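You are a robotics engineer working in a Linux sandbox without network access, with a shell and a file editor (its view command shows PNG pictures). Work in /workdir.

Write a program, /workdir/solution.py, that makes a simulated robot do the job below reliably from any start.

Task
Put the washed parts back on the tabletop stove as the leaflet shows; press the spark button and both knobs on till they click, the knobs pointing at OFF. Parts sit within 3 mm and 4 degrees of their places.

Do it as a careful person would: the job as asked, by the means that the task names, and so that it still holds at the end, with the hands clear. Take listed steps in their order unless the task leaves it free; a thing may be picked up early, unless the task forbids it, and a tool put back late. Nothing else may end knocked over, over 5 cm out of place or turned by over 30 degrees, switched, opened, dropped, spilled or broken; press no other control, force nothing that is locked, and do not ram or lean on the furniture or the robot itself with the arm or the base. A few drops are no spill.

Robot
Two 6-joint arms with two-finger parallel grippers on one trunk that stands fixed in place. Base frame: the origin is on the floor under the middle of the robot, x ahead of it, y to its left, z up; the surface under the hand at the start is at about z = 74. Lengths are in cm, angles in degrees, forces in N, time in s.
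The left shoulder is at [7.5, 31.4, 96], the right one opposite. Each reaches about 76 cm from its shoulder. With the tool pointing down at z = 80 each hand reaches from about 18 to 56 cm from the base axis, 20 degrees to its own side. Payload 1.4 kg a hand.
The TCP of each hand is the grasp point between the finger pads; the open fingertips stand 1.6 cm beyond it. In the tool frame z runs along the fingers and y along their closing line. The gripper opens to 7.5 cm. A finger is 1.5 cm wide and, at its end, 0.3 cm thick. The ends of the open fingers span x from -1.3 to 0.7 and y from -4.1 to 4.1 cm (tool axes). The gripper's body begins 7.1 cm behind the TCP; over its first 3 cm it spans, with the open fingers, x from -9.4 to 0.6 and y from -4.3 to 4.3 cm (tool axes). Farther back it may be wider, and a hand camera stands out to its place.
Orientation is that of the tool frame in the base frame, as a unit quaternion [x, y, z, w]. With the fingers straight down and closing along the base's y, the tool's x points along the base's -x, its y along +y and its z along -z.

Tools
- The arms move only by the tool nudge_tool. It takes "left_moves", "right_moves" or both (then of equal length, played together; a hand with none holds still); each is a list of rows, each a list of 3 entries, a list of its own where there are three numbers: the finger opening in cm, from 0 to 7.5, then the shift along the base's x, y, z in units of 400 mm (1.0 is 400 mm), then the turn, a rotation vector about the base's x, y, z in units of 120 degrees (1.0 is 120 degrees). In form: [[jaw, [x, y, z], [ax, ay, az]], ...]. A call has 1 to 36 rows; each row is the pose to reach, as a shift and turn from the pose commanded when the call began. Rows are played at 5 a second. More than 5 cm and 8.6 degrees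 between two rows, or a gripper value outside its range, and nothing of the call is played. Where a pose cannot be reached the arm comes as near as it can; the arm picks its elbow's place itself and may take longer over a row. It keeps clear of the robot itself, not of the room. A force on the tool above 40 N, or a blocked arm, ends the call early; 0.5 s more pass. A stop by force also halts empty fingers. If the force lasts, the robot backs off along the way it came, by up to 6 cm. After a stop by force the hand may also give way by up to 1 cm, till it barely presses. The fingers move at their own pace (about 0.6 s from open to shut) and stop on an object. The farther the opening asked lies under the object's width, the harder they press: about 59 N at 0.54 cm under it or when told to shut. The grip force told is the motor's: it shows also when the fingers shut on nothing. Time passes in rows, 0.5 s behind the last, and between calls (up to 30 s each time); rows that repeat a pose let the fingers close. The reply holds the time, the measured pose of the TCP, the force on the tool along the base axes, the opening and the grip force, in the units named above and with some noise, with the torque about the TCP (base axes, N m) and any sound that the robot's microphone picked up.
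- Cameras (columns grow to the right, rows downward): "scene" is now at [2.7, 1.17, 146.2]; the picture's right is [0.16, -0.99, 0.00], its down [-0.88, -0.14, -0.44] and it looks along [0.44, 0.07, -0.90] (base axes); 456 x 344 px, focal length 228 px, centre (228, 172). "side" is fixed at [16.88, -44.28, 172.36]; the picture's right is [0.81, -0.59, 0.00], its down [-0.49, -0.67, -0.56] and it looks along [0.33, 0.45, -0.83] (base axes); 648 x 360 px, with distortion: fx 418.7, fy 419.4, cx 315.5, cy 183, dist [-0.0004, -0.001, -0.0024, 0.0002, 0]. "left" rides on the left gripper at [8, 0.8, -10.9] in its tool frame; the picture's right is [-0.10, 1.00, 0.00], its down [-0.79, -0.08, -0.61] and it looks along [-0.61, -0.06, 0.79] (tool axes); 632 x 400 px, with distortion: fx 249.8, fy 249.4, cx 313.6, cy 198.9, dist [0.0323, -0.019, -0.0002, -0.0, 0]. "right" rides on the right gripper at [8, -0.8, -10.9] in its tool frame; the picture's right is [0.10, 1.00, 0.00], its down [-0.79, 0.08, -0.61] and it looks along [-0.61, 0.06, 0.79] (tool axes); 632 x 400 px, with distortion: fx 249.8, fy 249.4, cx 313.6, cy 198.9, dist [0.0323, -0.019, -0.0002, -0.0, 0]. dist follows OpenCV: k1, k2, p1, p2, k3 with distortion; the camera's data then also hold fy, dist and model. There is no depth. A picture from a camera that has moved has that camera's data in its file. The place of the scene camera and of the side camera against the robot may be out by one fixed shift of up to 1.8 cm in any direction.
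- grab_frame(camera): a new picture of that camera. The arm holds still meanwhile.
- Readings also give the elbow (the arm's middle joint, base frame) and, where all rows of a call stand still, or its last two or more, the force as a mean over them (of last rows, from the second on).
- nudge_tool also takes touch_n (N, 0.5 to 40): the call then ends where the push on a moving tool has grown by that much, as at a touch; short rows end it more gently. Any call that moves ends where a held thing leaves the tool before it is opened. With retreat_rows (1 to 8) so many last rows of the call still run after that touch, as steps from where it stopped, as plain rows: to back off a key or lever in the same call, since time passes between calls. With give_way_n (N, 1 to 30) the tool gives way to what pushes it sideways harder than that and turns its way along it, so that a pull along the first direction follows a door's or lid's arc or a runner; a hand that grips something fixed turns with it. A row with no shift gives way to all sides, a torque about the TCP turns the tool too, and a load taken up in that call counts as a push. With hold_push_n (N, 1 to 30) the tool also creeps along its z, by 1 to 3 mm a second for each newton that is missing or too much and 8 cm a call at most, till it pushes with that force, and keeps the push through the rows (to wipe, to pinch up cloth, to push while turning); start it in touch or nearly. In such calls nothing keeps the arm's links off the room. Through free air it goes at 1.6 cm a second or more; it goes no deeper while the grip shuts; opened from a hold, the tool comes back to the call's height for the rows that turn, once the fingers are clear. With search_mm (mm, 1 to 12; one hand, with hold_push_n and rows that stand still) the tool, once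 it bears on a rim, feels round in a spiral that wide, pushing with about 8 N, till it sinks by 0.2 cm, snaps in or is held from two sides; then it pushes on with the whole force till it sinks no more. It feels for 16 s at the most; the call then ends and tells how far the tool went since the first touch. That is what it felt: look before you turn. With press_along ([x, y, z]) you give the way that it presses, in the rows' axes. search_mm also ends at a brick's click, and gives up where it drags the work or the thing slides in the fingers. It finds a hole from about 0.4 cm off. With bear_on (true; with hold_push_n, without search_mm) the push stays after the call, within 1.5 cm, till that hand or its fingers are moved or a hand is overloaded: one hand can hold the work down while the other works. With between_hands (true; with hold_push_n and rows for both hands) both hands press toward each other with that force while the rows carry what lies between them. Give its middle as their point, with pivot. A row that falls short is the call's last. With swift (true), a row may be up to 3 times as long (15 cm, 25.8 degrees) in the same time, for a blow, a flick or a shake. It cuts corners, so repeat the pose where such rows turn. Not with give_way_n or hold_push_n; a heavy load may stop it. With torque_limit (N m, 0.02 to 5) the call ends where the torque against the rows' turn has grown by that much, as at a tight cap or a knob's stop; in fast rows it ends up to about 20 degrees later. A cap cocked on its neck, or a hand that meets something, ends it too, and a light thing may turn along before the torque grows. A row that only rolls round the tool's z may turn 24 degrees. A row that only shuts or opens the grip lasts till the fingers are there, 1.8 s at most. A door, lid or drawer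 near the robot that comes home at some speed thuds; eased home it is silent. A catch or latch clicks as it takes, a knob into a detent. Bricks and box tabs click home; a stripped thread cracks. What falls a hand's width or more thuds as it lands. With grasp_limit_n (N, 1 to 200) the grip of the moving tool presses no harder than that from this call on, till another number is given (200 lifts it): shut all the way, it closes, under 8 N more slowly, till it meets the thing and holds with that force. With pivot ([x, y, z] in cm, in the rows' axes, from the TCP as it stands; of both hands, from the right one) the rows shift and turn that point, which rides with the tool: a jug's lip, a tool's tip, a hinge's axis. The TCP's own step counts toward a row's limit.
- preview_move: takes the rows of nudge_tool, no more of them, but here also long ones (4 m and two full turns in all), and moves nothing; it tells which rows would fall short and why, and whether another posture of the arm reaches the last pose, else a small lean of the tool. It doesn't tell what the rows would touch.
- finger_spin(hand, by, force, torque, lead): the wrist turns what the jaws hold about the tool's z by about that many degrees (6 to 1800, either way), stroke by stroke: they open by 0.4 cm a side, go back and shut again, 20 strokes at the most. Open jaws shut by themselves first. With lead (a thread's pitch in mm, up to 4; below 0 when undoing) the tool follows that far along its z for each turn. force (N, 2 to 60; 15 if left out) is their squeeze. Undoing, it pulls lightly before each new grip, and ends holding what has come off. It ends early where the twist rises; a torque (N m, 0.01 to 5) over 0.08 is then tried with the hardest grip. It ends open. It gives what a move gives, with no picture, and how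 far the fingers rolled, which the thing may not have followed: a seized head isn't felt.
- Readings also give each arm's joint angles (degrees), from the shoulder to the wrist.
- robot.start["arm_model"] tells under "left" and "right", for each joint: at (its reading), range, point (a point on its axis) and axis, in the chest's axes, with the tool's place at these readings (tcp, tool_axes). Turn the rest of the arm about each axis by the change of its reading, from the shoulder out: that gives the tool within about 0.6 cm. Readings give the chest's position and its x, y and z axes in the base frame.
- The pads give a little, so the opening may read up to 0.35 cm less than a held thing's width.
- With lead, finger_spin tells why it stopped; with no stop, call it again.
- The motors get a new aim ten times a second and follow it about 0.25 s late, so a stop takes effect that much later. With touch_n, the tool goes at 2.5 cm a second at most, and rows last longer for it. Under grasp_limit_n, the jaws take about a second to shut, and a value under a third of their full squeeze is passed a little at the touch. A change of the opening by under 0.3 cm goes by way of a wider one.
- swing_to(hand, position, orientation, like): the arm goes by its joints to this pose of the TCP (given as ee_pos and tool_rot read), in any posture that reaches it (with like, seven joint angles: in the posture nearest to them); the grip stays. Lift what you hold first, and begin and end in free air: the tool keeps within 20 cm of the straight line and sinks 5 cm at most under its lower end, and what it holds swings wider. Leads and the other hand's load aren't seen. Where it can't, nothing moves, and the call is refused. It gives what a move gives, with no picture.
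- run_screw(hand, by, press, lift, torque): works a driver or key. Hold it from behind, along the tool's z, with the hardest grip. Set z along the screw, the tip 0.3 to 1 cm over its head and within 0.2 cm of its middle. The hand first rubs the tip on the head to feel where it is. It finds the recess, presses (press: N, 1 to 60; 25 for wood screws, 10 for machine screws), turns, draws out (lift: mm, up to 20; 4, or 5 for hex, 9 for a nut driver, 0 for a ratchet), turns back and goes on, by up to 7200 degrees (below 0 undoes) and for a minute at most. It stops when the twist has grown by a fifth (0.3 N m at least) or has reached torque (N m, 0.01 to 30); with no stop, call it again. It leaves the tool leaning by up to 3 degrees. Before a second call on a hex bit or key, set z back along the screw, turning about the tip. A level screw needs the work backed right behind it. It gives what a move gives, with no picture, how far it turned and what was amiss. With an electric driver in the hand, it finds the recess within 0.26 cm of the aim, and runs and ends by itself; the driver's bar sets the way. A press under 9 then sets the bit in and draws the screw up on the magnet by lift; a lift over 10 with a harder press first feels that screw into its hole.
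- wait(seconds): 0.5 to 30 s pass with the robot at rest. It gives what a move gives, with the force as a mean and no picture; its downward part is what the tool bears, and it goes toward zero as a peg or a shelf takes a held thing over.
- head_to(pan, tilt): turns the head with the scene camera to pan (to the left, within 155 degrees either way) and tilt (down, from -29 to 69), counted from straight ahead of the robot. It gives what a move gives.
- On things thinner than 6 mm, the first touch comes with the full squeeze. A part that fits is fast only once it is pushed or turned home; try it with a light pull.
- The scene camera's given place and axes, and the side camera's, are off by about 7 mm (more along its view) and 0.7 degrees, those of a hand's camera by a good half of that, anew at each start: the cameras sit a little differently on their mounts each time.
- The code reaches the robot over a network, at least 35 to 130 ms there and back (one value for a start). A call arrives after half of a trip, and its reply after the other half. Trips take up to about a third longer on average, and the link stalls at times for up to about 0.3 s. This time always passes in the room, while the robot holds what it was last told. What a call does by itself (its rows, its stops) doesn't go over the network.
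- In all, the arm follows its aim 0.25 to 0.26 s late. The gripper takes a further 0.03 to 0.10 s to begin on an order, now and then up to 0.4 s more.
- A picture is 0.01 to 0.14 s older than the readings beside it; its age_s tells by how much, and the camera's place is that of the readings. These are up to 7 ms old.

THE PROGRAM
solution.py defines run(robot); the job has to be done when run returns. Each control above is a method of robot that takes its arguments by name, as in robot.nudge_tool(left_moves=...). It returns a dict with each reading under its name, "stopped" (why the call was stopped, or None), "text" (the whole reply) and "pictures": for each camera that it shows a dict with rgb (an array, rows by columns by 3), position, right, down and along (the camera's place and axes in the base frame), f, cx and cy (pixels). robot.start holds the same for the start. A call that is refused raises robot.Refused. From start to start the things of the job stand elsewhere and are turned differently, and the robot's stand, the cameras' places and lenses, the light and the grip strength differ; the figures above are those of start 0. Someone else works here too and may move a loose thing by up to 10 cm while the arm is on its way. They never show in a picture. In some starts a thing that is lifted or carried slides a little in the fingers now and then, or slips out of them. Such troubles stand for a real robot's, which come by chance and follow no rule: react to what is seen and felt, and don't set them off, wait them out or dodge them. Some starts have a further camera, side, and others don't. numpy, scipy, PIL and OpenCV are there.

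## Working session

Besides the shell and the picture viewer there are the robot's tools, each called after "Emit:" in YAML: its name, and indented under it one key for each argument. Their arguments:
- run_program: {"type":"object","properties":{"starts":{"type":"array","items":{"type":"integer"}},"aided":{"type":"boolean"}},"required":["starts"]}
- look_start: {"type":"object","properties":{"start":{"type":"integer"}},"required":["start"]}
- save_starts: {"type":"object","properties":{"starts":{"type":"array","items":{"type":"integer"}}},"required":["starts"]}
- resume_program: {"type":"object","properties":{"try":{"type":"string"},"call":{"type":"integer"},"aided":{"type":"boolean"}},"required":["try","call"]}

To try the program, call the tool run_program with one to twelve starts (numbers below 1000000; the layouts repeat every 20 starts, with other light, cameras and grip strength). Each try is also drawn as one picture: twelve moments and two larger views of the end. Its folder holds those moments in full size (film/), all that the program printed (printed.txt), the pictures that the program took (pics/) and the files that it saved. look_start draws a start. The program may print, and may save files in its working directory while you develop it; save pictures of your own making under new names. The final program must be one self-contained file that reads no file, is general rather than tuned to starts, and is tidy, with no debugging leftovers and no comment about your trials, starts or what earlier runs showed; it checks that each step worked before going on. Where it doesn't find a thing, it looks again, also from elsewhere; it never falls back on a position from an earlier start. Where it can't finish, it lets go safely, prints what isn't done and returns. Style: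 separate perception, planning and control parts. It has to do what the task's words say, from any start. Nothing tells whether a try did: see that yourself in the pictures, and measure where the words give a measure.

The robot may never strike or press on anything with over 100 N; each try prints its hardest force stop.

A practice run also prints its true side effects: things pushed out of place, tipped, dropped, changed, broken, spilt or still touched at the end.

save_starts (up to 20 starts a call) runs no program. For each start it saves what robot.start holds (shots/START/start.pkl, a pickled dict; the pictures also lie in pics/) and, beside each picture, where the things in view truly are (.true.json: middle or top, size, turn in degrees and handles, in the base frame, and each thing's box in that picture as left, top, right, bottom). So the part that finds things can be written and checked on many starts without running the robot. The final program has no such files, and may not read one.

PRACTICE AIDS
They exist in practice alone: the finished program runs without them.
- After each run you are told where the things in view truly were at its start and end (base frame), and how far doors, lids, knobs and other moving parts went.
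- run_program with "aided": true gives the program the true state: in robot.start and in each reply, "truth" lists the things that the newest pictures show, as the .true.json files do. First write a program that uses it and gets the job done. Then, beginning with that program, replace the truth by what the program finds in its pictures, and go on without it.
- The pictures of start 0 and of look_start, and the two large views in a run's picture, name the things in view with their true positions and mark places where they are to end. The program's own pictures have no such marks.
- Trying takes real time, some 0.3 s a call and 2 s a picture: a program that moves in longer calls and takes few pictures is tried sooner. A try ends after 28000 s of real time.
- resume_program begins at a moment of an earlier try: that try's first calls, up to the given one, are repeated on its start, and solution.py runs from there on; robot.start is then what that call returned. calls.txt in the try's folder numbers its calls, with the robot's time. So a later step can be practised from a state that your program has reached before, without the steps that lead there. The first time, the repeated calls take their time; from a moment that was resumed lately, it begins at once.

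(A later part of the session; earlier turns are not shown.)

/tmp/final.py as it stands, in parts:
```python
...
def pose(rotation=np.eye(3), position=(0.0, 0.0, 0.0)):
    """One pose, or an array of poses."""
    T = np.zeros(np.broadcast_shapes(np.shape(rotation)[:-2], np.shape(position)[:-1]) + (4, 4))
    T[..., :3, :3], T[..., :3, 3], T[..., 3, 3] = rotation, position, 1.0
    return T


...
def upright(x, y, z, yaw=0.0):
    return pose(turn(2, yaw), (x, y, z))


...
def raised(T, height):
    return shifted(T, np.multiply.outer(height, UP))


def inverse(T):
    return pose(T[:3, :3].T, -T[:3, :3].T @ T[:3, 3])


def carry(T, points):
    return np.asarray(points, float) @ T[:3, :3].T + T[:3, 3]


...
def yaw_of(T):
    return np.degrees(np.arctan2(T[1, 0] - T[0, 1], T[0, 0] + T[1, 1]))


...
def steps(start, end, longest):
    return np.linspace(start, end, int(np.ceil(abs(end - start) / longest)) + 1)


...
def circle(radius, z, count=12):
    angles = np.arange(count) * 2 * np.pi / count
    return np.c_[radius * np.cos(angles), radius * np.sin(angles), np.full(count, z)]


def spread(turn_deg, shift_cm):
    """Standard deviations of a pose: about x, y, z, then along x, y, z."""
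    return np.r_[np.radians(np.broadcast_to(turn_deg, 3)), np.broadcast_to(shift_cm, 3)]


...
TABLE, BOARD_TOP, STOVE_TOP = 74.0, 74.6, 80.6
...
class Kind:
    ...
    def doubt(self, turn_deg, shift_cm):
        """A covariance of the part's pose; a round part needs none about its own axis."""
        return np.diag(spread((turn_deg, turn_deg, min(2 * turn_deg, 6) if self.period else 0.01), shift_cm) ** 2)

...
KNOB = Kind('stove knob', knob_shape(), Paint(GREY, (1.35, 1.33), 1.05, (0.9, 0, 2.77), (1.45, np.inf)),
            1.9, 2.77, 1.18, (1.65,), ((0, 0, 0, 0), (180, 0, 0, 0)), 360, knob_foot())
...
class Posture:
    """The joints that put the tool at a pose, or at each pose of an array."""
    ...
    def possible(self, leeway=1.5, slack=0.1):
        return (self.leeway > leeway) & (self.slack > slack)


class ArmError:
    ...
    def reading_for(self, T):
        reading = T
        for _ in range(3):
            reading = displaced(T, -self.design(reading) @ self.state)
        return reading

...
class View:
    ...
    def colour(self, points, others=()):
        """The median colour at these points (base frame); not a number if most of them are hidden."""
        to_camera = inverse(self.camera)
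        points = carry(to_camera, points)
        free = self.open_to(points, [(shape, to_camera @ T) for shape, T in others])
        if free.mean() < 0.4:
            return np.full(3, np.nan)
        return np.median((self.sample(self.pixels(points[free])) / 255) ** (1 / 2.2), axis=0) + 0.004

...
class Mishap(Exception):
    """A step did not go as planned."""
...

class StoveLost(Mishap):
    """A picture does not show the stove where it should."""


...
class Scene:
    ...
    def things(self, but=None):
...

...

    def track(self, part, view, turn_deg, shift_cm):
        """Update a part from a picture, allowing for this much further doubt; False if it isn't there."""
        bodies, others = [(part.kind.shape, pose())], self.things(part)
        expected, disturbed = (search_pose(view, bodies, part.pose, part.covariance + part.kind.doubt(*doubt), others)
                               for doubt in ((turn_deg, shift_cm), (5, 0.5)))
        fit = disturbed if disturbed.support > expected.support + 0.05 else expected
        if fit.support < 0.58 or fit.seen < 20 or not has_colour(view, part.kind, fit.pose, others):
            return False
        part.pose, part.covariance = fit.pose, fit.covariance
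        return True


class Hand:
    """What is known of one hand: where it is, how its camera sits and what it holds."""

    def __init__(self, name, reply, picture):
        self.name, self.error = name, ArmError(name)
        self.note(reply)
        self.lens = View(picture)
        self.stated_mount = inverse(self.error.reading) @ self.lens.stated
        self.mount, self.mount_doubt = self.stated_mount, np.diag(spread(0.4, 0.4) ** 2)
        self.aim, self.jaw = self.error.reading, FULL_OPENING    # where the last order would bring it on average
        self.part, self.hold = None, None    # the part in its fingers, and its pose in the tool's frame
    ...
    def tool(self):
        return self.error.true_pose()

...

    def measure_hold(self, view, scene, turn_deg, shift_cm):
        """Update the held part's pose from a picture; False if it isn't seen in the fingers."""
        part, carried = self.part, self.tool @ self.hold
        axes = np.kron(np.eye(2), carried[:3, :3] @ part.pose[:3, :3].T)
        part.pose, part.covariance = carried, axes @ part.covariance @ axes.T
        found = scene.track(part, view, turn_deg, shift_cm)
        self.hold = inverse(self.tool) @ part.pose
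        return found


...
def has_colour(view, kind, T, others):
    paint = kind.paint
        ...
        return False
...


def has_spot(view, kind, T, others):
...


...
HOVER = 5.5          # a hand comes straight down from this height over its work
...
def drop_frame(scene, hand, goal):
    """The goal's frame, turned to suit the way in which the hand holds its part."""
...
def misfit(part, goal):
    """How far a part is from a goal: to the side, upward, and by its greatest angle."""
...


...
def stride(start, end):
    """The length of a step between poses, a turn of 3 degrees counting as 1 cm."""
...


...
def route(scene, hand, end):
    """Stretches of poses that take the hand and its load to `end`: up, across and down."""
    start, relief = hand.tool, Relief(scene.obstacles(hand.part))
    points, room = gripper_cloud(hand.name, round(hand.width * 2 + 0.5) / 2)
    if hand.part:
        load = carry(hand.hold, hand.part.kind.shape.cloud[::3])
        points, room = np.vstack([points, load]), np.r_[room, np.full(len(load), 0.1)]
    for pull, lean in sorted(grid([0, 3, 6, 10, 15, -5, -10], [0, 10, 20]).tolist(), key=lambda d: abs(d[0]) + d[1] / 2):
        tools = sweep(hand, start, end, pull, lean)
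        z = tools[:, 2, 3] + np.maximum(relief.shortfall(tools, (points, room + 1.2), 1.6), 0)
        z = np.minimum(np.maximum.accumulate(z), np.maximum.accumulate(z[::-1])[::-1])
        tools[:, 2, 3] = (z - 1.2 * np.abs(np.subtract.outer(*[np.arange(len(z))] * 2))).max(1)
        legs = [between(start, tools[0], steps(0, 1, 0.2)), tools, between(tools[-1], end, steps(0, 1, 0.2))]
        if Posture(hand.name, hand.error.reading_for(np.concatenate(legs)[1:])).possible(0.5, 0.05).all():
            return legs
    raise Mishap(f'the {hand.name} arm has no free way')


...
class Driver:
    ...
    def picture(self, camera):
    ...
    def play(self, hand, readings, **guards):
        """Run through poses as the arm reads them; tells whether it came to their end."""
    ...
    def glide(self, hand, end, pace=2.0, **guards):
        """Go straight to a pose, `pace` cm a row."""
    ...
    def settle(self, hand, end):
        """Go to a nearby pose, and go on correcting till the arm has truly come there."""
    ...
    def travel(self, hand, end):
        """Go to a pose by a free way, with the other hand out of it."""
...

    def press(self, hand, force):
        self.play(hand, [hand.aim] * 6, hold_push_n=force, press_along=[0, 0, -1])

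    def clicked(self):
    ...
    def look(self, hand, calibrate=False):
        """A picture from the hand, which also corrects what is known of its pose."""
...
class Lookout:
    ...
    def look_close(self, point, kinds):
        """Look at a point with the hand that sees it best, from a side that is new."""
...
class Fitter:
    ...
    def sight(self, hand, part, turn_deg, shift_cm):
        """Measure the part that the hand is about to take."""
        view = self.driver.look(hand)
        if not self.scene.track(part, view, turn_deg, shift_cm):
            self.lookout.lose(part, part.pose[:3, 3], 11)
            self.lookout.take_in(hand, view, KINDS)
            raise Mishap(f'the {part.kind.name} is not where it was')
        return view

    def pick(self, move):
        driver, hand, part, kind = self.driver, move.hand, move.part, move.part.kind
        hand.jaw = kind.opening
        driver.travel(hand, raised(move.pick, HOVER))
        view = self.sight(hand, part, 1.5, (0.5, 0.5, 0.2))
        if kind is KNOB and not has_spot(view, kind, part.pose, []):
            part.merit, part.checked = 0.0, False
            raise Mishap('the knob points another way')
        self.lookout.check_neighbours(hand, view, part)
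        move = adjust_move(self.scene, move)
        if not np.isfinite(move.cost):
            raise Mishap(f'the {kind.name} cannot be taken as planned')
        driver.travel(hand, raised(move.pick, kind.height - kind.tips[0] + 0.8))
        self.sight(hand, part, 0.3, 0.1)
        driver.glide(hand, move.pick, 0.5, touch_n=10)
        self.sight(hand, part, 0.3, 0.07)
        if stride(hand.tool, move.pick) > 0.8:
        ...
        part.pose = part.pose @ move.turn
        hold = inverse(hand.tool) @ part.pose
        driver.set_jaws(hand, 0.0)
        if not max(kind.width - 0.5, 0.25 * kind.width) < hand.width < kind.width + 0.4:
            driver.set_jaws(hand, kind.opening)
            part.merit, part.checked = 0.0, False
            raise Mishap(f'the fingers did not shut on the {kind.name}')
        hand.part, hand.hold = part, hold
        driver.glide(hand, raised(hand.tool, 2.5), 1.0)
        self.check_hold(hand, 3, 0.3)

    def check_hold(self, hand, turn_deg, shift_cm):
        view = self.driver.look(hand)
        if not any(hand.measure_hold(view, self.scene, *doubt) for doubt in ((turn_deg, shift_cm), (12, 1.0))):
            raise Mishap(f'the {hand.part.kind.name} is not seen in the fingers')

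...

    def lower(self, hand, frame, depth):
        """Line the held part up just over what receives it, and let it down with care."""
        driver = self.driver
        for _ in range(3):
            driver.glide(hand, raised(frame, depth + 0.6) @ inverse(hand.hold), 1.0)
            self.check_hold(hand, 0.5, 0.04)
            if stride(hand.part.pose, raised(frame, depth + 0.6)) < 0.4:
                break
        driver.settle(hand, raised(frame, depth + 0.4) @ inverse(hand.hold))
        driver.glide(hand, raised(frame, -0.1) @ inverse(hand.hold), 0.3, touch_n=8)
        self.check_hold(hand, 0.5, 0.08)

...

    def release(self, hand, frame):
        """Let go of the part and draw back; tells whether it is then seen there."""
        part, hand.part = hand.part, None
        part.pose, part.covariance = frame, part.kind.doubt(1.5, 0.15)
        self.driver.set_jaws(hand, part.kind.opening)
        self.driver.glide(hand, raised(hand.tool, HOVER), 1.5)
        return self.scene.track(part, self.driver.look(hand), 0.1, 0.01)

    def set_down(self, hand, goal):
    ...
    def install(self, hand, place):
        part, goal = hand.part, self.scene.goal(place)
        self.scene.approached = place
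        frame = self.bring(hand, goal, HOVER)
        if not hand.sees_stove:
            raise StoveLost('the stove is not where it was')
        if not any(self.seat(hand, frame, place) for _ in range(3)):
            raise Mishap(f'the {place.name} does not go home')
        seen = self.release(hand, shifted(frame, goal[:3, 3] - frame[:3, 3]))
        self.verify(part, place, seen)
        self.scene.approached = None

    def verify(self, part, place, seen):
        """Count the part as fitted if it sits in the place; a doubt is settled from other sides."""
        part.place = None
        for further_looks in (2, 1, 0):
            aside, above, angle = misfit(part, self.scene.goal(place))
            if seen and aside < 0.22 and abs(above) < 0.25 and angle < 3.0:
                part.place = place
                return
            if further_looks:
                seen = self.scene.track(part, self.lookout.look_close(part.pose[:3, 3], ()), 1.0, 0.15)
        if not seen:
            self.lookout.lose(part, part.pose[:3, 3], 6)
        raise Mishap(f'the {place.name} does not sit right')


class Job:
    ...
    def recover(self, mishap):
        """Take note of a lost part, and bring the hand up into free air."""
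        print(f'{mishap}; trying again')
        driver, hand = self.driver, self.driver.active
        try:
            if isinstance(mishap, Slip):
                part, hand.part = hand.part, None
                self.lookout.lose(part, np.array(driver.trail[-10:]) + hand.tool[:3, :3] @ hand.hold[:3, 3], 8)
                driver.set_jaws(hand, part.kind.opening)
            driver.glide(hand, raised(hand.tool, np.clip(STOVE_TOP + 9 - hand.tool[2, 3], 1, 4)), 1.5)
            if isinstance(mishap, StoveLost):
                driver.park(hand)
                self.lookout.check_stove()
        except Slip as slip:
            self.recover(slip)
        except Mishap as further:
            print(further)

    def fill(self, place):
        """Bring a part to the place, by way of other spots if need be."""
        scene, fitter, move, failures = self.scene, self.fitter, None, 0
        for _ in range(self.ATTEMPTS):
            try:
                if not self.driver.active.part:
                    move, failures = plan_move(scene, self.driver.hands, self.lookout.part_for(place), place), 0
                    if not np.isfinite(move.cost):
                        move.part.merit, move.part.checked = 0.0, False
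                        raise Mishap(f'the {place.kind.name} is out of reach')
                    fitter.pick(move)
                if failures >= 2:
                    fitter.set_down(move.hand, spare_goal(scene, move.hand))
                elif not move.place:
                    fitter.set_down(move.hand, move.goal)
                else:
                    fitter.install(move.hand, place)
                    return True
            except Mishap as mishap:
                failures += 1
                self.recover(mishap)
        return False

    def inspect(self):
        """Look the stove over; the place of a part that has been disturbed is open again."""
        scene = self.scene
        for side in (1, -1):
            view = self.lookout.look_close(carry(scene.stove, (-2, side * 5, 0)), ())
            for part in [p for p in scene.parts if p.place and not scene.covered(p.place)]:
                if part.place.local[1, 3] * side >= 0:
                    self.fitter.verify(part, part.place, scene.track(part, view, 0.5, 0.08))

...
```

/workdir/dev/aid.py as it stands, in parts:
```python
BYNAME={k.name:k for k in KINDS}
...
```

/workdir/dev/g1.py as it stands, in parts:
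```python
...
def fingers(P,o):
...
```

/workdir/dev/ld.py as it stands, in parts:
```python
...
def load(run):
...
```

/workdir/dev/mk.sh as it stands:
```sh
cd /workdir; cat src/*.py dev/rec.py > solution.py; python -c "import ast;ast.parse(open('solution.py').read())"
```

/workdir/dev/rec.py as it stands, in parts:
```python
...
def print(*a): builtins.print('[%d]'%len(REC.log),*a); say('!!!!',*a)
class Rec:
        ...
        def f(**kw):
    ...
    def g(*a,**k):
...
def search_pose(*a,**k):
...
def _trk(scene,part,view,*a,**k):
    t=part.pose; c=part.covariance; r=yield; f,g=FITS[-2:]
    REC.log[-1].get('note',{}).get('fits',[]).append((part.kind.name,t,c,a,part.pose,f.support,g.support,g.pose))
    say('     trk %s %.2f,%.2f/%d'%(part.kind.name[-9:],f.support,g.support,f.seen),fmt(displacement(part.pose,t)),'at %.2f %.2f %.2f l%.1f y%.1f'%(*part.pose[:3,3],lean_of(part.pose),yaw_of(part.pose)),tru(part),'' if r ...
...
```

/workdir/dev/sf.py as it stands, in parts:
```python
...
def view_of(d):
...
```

View /workdir/v/a.png

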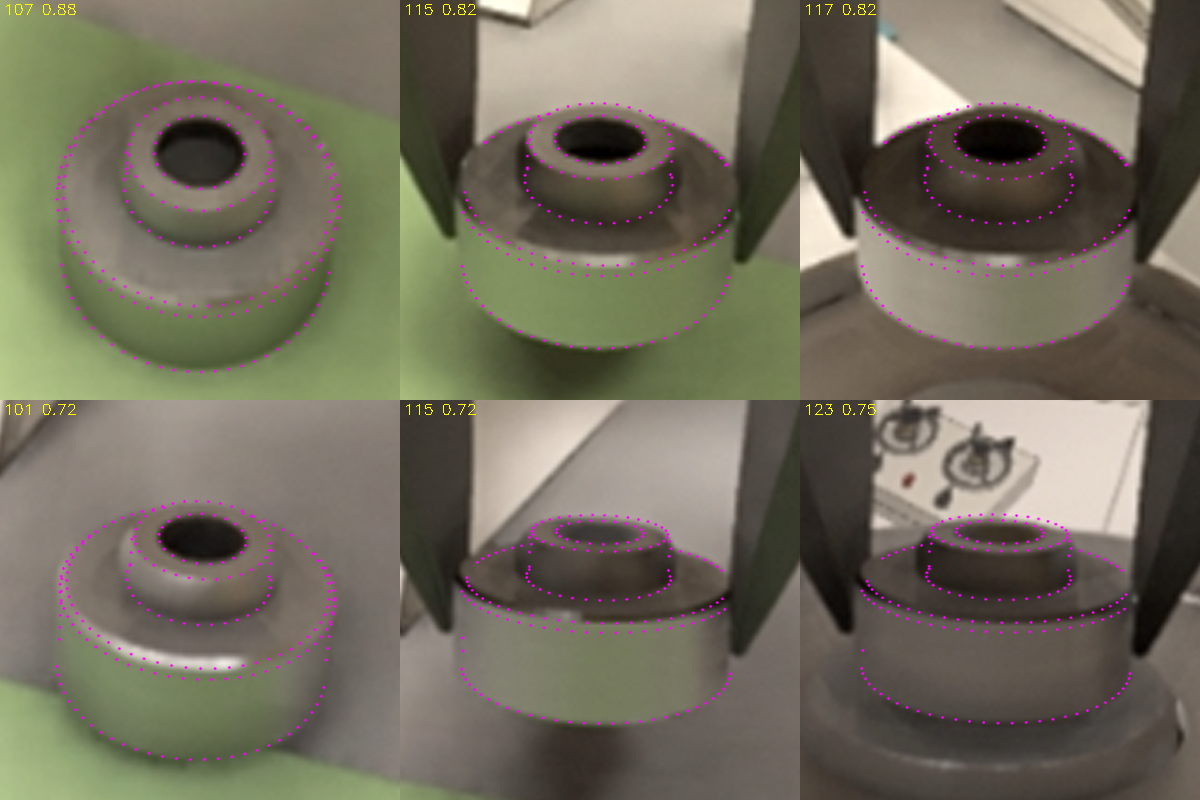

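```bash
cd /workdir && grep -v "admit\|calib" runs/010_start34/dev.txt | sed -n '/== left large burner cap/,$p' | grep -v " pic \|misfit" | head -44| cut -c1-175; python dev/sf.py 010_start34 246 280 282
```

```text
== left large burner cap left cost 0.2 lean 5 from [41.7 34.2 74.7] direct
     trk urner cap 0.88,0.90/238 [-0.5 -0.2  0.0 | 0.08 -0.11 -0.10] at 41.81 34.04 74.57 l0.5 y0.0 TRUE [41.6, 34.2] y-90.0 t0 z74.6 
     trk urner cap 0.84,0.90/268 [-3.8  1.2  0.0 |-0.53  0.10  0.55] at 41.28 34.14 75.12 l4.4 y0.0 TRUE [41.6, 34.2] y-90.0 t0 z74.6 
   call 245 left {'touch_n': 10} F [-0.1, -0.5, 0.6] w 7.51 stopped: None heard None
     trk urner cap 0.89,0.89/285 [-0.1 -0.3 -0.0 |-0.07  0.04  0.01] at 41.21 34.18 75.13 l4.5 y-0.0 TRUE [41.6, 34.2] y-90.0 t0 z74.6 
   jaws 0.0 -> 0.0
   jaws 7.5 -> 7.46
!!!! the fingers did not shut on the large burner cap; trying again
   LOSE large burner cap [41.2 34.2 75.1] 4
== left large burner cap left cost 0.2 lean 5 from [41.4 33.8 74.6] direct
     trk urner cap 0.90,0.89/237 [-0.3 -0.4 -0.0 | 0.07 -0.02 -0.03] at 41.44 33.73 74.60 l0.6 y-0.0 TRUE [41.3, 33.8] y-111.0 t0 z74.6 
     trk urner cap 0.81,0.85/268 [ 0.2 -0.1 -0.0 |-0.03  0.02 -0.01] at 41.41 33.75 74.59 l0.5 y-0.0 TRUE [41.3, 33.8] y-111.0 t0 z74.6 
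   call 256 left {'touch_n': 10} F [-1.0, -0.6, 0.9] w 7.46 stopped: None heard None
     trk urner cap 0.76,0.81/284 [ 0.1  0.2  0.0 |-0.03  0.01  0.00] at 41.38 33.76 74.59 l0.3 y-0.0 TRUE [41.3, 33.8] y-111.0 t0 z74.6 
   jaws 0.0 -> 5.62
     trk urner cap 0.82,0.82/230 [-0.1 -0.1  0.0 | 0.02 -0.00  0.00] at 41.25 33.74 76.79 l0.3 y30.3 TRUE [41.2, 33.8] y-111.0 t0 z76.8 
     trk urner cap 0.88,0.88/230 [ 0.2  0.0  0.0 | 0.01 -0.01 -0.01] at 49.04 17.25 89.12 l0.5 y-20.1 TRUE [49.0, 17.4] y-162.0 t0 z89.1 
     trk urner cap 0.65,0.67/229 [ 0.1 -0.1  0.0 | 0.00 -0.01 -0.01] at 49.01 17.29 84.82 l0.3 y-20.6 TRUE [49.0, 17.5] y-162.0 t0 z84.8 
   call 266 left {'touch_n': 8} F [2.7, 0.3, 3.9] w 5.62 stopped: None heard None
     trk urner cap 0.83,0.87/230 [-0.4 -0.3  0.0 | 0.01  0.01 -0.01] at 49.04 17.38 83.84 l0.8 y-20.4 TRUE [49.0, 17.6] y-162.0 t1 z83.8 
   jaws 7.5 -> 7.5
     trk urner cap 0.99,0.98/215 [ 0.3 -0.5  0.0 | 0.00  0.03  0.02] at 49.00 17.37 83.70 l0.6 y-20.4 TRUE [49.0, 17.5] y-162.0 t0 z83.7 
== right small burner cap right cost 0.9 lean 15 from [ 41.4 -18.3  74.7] direct
     trk urner cap 0.99,0.99/190 [-0.5  0.2  0.0 |-0.09 -0.03 -0.09] at 41.34 -18.34 74.64 l0.3 y-0.0 TRUE [41.6, -18.2] y-90.0 t0 z74.6 
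     trk urner cap 0.88,0.88/205 [-0.1 -0.1  0.0 |-0.00  0.03 -0.03] at 41.34 -18.31 74.61 l0.3 y-0.0 TRUE [41.6, -18.2] y-90.0 t0 z74.6 
   call 276 right {'touch_n': 10} F [-0.8, -0.4, 0.0] w 6.27 stopped: None heard None
     trk urner cap 0.81,0.83/214 [ 0.1 -0.1 -0.0 | 0.00 -0.02 -0.01] at 41.34 -18.33 74.60 l0.3 y-0.0 TRUE [41.6, -18.2] y-90.0 t0 z74.6 
   jaws 0.0 -> 4.35
     trk urner cap 0.99,0.99/174 [ 0.3  0.2 -0.0 | 0.05  0.01  0.04] at 41.27 -18.42 76.85 l0.5 y20.0 TRUE [41.5, -18.3] y-90.0 t0 z76.8 
     trk urner cap 0.98,0.98/174 [ 0.0  0.0  0.0 | 0.00  0.00  0.00] at 48.97 -1.77 89.34 l0.1 y29.8 TRUE [49.1, -1.6] y-80.0 t0 z89.3 NOT THERE
     trk urner cap 0.98,0.98/174 [ 0.0  0.0  0.0 | 0.00  0.00  0.00] at 48.97 -1.77 89.34 l0.1 y29.8 TRUE [49.1, -1.6] y-80.0 t0 z89.3 NOT THERE
!!!! the small burner cap is not seen in the fingers; trying again
!!!! the right arm has no free way; trying again
!!!! the right arm has no free way; trying again
!!!! the right arm has no free way; trying again
!!!! the right arm has no free way; trying again
!!!! the right arm has no free way; trying again
!!!! the right arm has no free way; trying again
!!!! the right arm has no free way; trying again
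!!!! the right arm has no free way; trying again
!!!! the right arm has no free way; trying again
!!!! the right arm has no free way; trying again
!!!! the right arm has no free way; trying again
!!!! the right arm has no free way; trying again
```

```bash
cd /workdir && python dev/sf.py 010_start34 242 244 246 261 263 282; grep " pic 2[4-8]" runs/010_start34/dev.txt | cut -c1-30 | tr '\n' ' '
```

```text
   pic 24 t83 l loc 0.94/1325     pic 26 t94 l loc 0.96/1237     pic 28 t101 l loc 0.00/0 [     pic 240 t510 l loc 0.81/202    pic 242 t516 l loc 0.70/135    pic 244 t520 l loc 0.68/931    pic 246 t523 l loc 0.67/892    pic 251 t532 l loc 0.77/141    pic 253 t537 l loc 0.71/962    pic 255 t541 l loc 0.62/548    pic 257 t544 l loc 0.61/367    pic 260 t548 l loc 0.65/602    pic 262 t553 l loc 0.83/322    pic 264 t557 l loc 0.77/304    pic 267 t562 l loc 0.78/307    pic 270 t568 l loc 0.73/353    pic 273 t579 r loc 0.81/124    pic 275 t583 r loc 0.90/973    pic 277 t586 r loc 0.88/935    pic 280 t590 r loc 0.85/122    pic 282 t595 r loc 0.85/287 Traceback (most recent call last):
  File "/workdir/dev/sf.py", line 9, in <module>
    d=L[int(a)]; v=view_of(d); n=d['note']
                   ~~~~~~~^^^
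  File "/workdir/dev/sf.py", line 4, in view_of
    n=d['note']; v=View(d['pictures'][n['hand']]); v.camera=n['camera']; v.screens=[(gripper_shape(n['hand'],n['width']),inverse(n['mount']))]; return v
      ~^^^^^^^^
KeyError: 'note'
```

View /workdir/v/a.png

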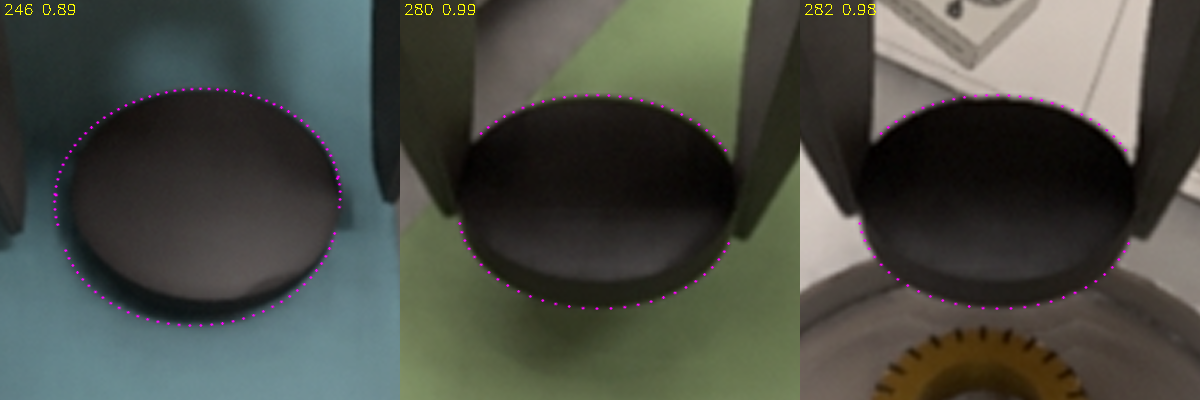

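```bash
cd /workdir && cat > dev/d7.py <<'EOF'
exec(open('/workdir/dev/sf.py').read().split("if __name__")[0])
R={}
for run in sys.argv[1:]:
    L=load(run)
    for k,d in enumerate(L):
        if 'note' in d and d['note']['fits']:
            n=d['note']; f=n['fits'][0]; K=BYNAME[f[0]]; v=view_of(d)
            if f[5]<.6: continue
            face=v.colour(carry(f[4],circle(*K.paint.face))); g=v.colour(carry(f[4],circle(K.radius+1.2,0)))
            if not has_colour(v,K,f[4],[]) and (n.get('hold') is None or k in(117,282)): print(run,k,K.name,'held' if n.get('hold') is not None else '',(face*255).round(),(face[1:]/face[:-1]).round(2),(face.mean()/g.mean()).round(2))
EOF
python dev/d7.py 010_start21 010_start34 007_start14
```

```text
010_start21 117 small burner head held [42. 35. 26.] [0.82 0.75] 0.55
010_start34 282 small burner cap held [10.  7.  6.] [0.72 0.8 ] 0.16
```

```bash
cd /workdir && python - <<'EOF'
s=open('src/e_vision.py').read()
s=s.replace("axis=0) + 0.004","axis=0) + 0.03")
open('src/e_vision.py','w').write(s)

s=open('src/f1_scene.py').read()
a=s.index("    def track(self"); b=s.index("\n\nclass Hand")
s=s[:a]+'''    def track(self, part, view, doubt, upset):
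        """Update a part from a picture; False if it isn't there.

        `doubt` is added to the part's covariance, or the greater `upset` if only that fits the picture.
        """
        bodies, others = [(part.kind.shape, pose())], self.things(part)
        fit = search_pose(view, bodies, part.pose, part.covariance + doubt, others)
        if fit.support < 0.9:
            wide = search_pose(view, bodies, part.pose, part.covariance + upset, others)
            fit = wide if wide.support > fit.support + 0.1 else fit
        if fit.support < 0.58 or fit.seen < 20:
            return False
        spin = 0 if part.kind.period else yaw_of(inverse(part.pose) @ fit.pose)
        part.pose, part.covariance = fit.pose @ upright(0, 0, 0, -spin), fit.covariance
        return True
'''+s[b:]
a=s.index("    def measure_hold(self")
s=s[:a]+'''    def looseness(self, turn_deg, shift_cm):
        """The covariance of the held part's pose if it turns and slides this much between the pads."""
        axes = self.tool[:3, :3]
        effect = np.kron(np.eye(2), axes)
        effect[3:, :3] = np.cross(axes.T, axes @ self.hold[:3, 3]).T
        return effect @ np.diag(spread(turn_deg, shift_cm) ** 2) @ effect.T

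    def measure_hold(self, view, scene, turn_deg, shift_cm):
        """Update the held part's pose from a picture; False if it isn't seen in the fingers."""
        part, carried = self.part, self.tool @ self.hold
        axes = np.kron(np.eye(2), carried[:3, :3] @ part.pose[:3, :3].T)
        part.pose, part.covariance = carried, axes @ part.covariance @ axes.T
        found = scene.track(part, view, self.looseness(turn_deg, shift_cm), self.looseness(7, 0.6))
        self.hold = inverse(self.tool) @ part.pose
        return found
'''
open('src/f1_scene.py','w').write(s)

s=open('src/g_planning.py').read()
s=s.replace('''        if Posture(hand.name, hand.error.reading_for(np.concatenate(legs)[1:])).possible(0.5, 0.05).all():
            return legs
''','''        way = np.concatenate(legs)
        way = way[np.linalg.norm(way - start, axis=(1, 2)) > 2]
        if not len(way) or Posture(hand.name, hand.error.reading_for(way)).possible(0.5, 0.05).all():
            return legs
''')
open('src/g_planning.py','w').write(s)

s=open('src/h_control.py').read()
s=s.replace('''    def press(self, hand, force):
        self.play(hand, [hand.aim] * 6, hold_push_n=force, press_along=[0, 0, -1])
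''','''    def press(self, hand, force, **search):
        self.play(hand, [hand.aim] * 6, hold_push_n=force, press_along=[0, 0, -1], **search)

    def rise(self, hand, height):
        """Go straight up, as far as the arm can."""
        ends = raised(hand.tool, steps(height, 0, 0.5))
        self.glide(hand, ends[Posture(hand.name, hand.error.reading_for(ends)).possible(0.5, 0.05).argmax()], 1.5)
''')
s=s.replace('''        self.glide(hand, ends[Posture(hand.name, hand.error.reading_for(ends)).possible(0.5, 0.05).argmax()], 1.5)
''','''        for end in ends[Posture(hand.name, hand.error.reading_for(ends)).possible(0.5, 0.05)][:1]:
            self.glide(hand, end, 1.3)
''')
open('src/h_control.py','w').write(s)

s=open('src/i_job.py').read()
s=s.replace('''        view = self.driver.look(hand)
        if not self.scene.track(part, view, turn_deg, shift_cm):
''','''        view, kind = self.driver.look(hand), part.kind
        if not self.scene.track(part, view, kind.doubt(turn_deg, shift_cm), kind.doubt(3, (0.8, 0.8, 0.1))):
''')
s=s.replace("raise Mishap(f'the {part.kind.name} is not where it was')","raise Mishap(f'the {kind.name} is not where it was')")
s=s.replace('''        if kind is KNOB and not has_spot(view, kind, part.pose, []):
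            part.merit, part.checked = 0.0, False
            raise Mishap('the knob points another way')
''','''        if kind is KNOB and not has_spot(view, kind, part.pose, []):
            raise Doubt(part, 'the knob points another way')
''')
s=s.replace('''            part.merit, part.checked = 0.0, False
            raise Mishap(f'the fingers did not shut on the {kind.name}')''','''            raise Doubt(part, f'the fingers did not shut on the {kind.name}')''')
s=s.replace('''                        move.part.merit, move.part.checked = 0.0, False
                        raise Mishap(f'the {place.kind.name} is out of reach')''','''                        raise Doubt(move.part, f'the {place.kind.name} is out of reach')''')
s=s.replace('''        driver.glide(hand, raised(hand.tool, 2.5), 1.0)
        self.check_hold(hand, 3, 0.3)
''','''        driver.rise(hand, 2.5)
        self.check_hold(hand, 2.5, (0.08, 0.25, 0.08))
''')
a=s.index("    def check_hold("); b=s.index("    def lower(")
s=s[:a]+'''    def check_hold(self, hand, turn_deg=0.3, shift_cm=0.03):
        if not hand.measure_hold(self.driver.look(hand), self.scene, turn_deg, shift_cm):
            raise Mishap(f'the {hand.part.kind.name} is not seen in the fingers')

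    def bring(self, hand, goal, height):
        """Carry the held part over a goal; gives the goal's frame, turned to suit the grip."""
        for _ in range(3):
            frame = drop_frame(self.scene, hand, goal)
            if frame is None:
                break
            self.driver.travel(hand, raised(frame, height) @ inverse(hand.hold))
            hand.measure_hold(self.driver.look(hand), self.scene, 0.7, 0.05)
            if stride(hand.part.pose, raised(frame, height)) < 1.2:
                return frame
        raise Mishap(f'the {hand.part.kind.name} cannot be put down as it is held')

'''+s[b:]
a=s.index("    def lower("); b=s.index("    def release(")
s=s[:a]+'''    def line_up(self, hand, frame):
        """Bring the held part to a nearby pose, by sight."""
        for _ in range(3):
            self.driver.glide(hand, raised(frame, 0.2) @ inverse(hand.hold), 1.0)
            self.check_hold(hand)
            if stride(hand.part.pose, raised(frame, 0.2)) < 0.45:
                break
        self.driver.settle(hand, frame @ inverse(hand.hold))

    def seat(self, hand, frame, place, feel):
        """One try at getting the held part home, by feel if it catches; tells whether it went there."""
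        def is_down():
            self.check_hold(hand, 0.5, 0.04)
            aside, above, _ = misfit(hand.part, frame)
            return aside < 0.7 and above < (0.7 if place.clicks else 0.3)

        driver = self.driver
        self.line_up(hand, raised(frame, place.depth + 0.4))
        driver.sounds.clear()
        driver.glide(hand, raised(frame, -0.1) @ inverse(hand.hold), 0.3, touch_n=8)
        if not is_down():
            driver.press(hand, 8 if feel else 4, **({'search_mm': 6} if feel else {}))
            if not is_down():
                return False
        if place.clicks:
            for force in (8, 14, 22):
                if not driver.clicked():
                    driver.press(hand, force)
            driver.glide(hand, frame @ inverse(hand.hold))
        return driver.clicked() or not place.clicks

'''+s[b:]
s=s.replace('''        self.driver.glide(hand, raised(hand.tool, HOVER), 1.5)
        return self.scene.track(part, self.driver.look(hand), 0.1, 0.01)
''','''        self.driver.rise(hand, HOVER)
        return self.gauge(part, self.driver.look(hand))

    def gauge(self, part, view):
        """Measure a part that has been put down; tells whether the picture shows it."""
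        return self.scene.track(part, view, part.kind.doubt(0.7, 0.1), part.kind.doubt(6, 0.6))
''')
s=s.replace("part.kind.doubt(1.5, 0.15)","part.kind.doubt(1.3, 0.12)")
s=s.replace("any(self.seat(hand, frame, place) for _ in range(3))","any(self.seat(hand, frame, place, feel) for feel in (False, True, True))")
s=s.replace("seen = self.scene.track(part, self.lookout.look_close(part.pose[:3, 3], ()), 1.0, 0.15)","seen = self.gauge(part, self.lookout.look_close(part.pose[:3, 3], ()))")
s=s.replace("self.fitter.verify(part, part.place, scene.track(part, view, 0.5, 0.08))","self.fitter.verify(part, part.place, self.fitter.gauge(part, view))")
s=s.replace('''            driver.glide(hand, raised(hand.tool, np.clip(STOVE_TOP + 9 - hand.tool[2, 3], 1, 4)), 1.5)
''','''            driver.rise(hand, np.clip(STOVE_TOP + 9 - hand.tool[2, 3], 0.5, 4))
''')
s=s.replace('''        try:
            if isinstance(mishap, Slip):''','''        try:
            if isinstance(mishap, Doubt):
                mishap.part.merit, mishap.part.checked = 0.0, False
            if isinstance(mishap, Slip):''')
open('src/i_job.py','w').write(s)

s=open('src/f1_scene.py').read()
s=s.replace('''class StoveLost(''','''class Doubt(Mishap):
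    """A part may not be what it was taken for."""

    def __init__(self, part, message):
        super().__init__(message)
        self.part = part


class StoveLost(''')
open('src/f1_scene.py','w').write(s)

s=open('dev/rec.py').read()
s=s.replace("t=part.pose; c=part.covariance; r=yield; f,g=FITS[-2:]","t=part.pose; c=part.covariance; FITS.clear(); r=yield; f,g=FITS[0],FITS[-1]")
open('dev/rec.py','w').write(s)
EOF
cat src/*.py > /tmp/final.py; python dev/lint.py /tmp/final.py | grep -v "unused param\|unused local"; sh dev/mk.sh; grep -c "" /tmp/final.py; python - <<'EOF'
import sys; sys.path.insert(0,'/workdir/dev')
from ld import *
L=load('010_start34'); W=[d['wall'] for d in L if 'wall' in d]
print('wall total',W[-1][1]-W[0][0],'in calls',sum(b-a for a,b,_ in W),'cpu',W[-1][2])
EOF
```

```text
unused globals ['run']
unused methods []
unused attrs []
long lines [1543]
2011
wall total 1317.0312457084656 in calls 1044.0080671310425 cpu 279.094191816
```

```bash
cd /workdir && wc -l src/*.py; sed -n 1543p /tmp/final.py; grep -n "^class \|^def " /tmp/final.py | awk -F'[ (:]' '{print $3}' | sort | uniq -d
```

```text
  116 src/a_geometry.py
  181 src/b_shapes.py
  256 src/c_models.py
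  117 src/d_arm.py
  263 src/e_vision.py
  200 src/f1_scene.py
  156 src/f2_search.py
  264 src/g_planning.py
  106 src/h_control.py
  352 src/i_job.py
 2011 total
    for pull, lean in sorted(grid([0, 3, 6, 10, 15, -5, -10], [0, 10, 20]).tolist(), key=lambda d: abs(d[0]) + d[1] / 2):
```

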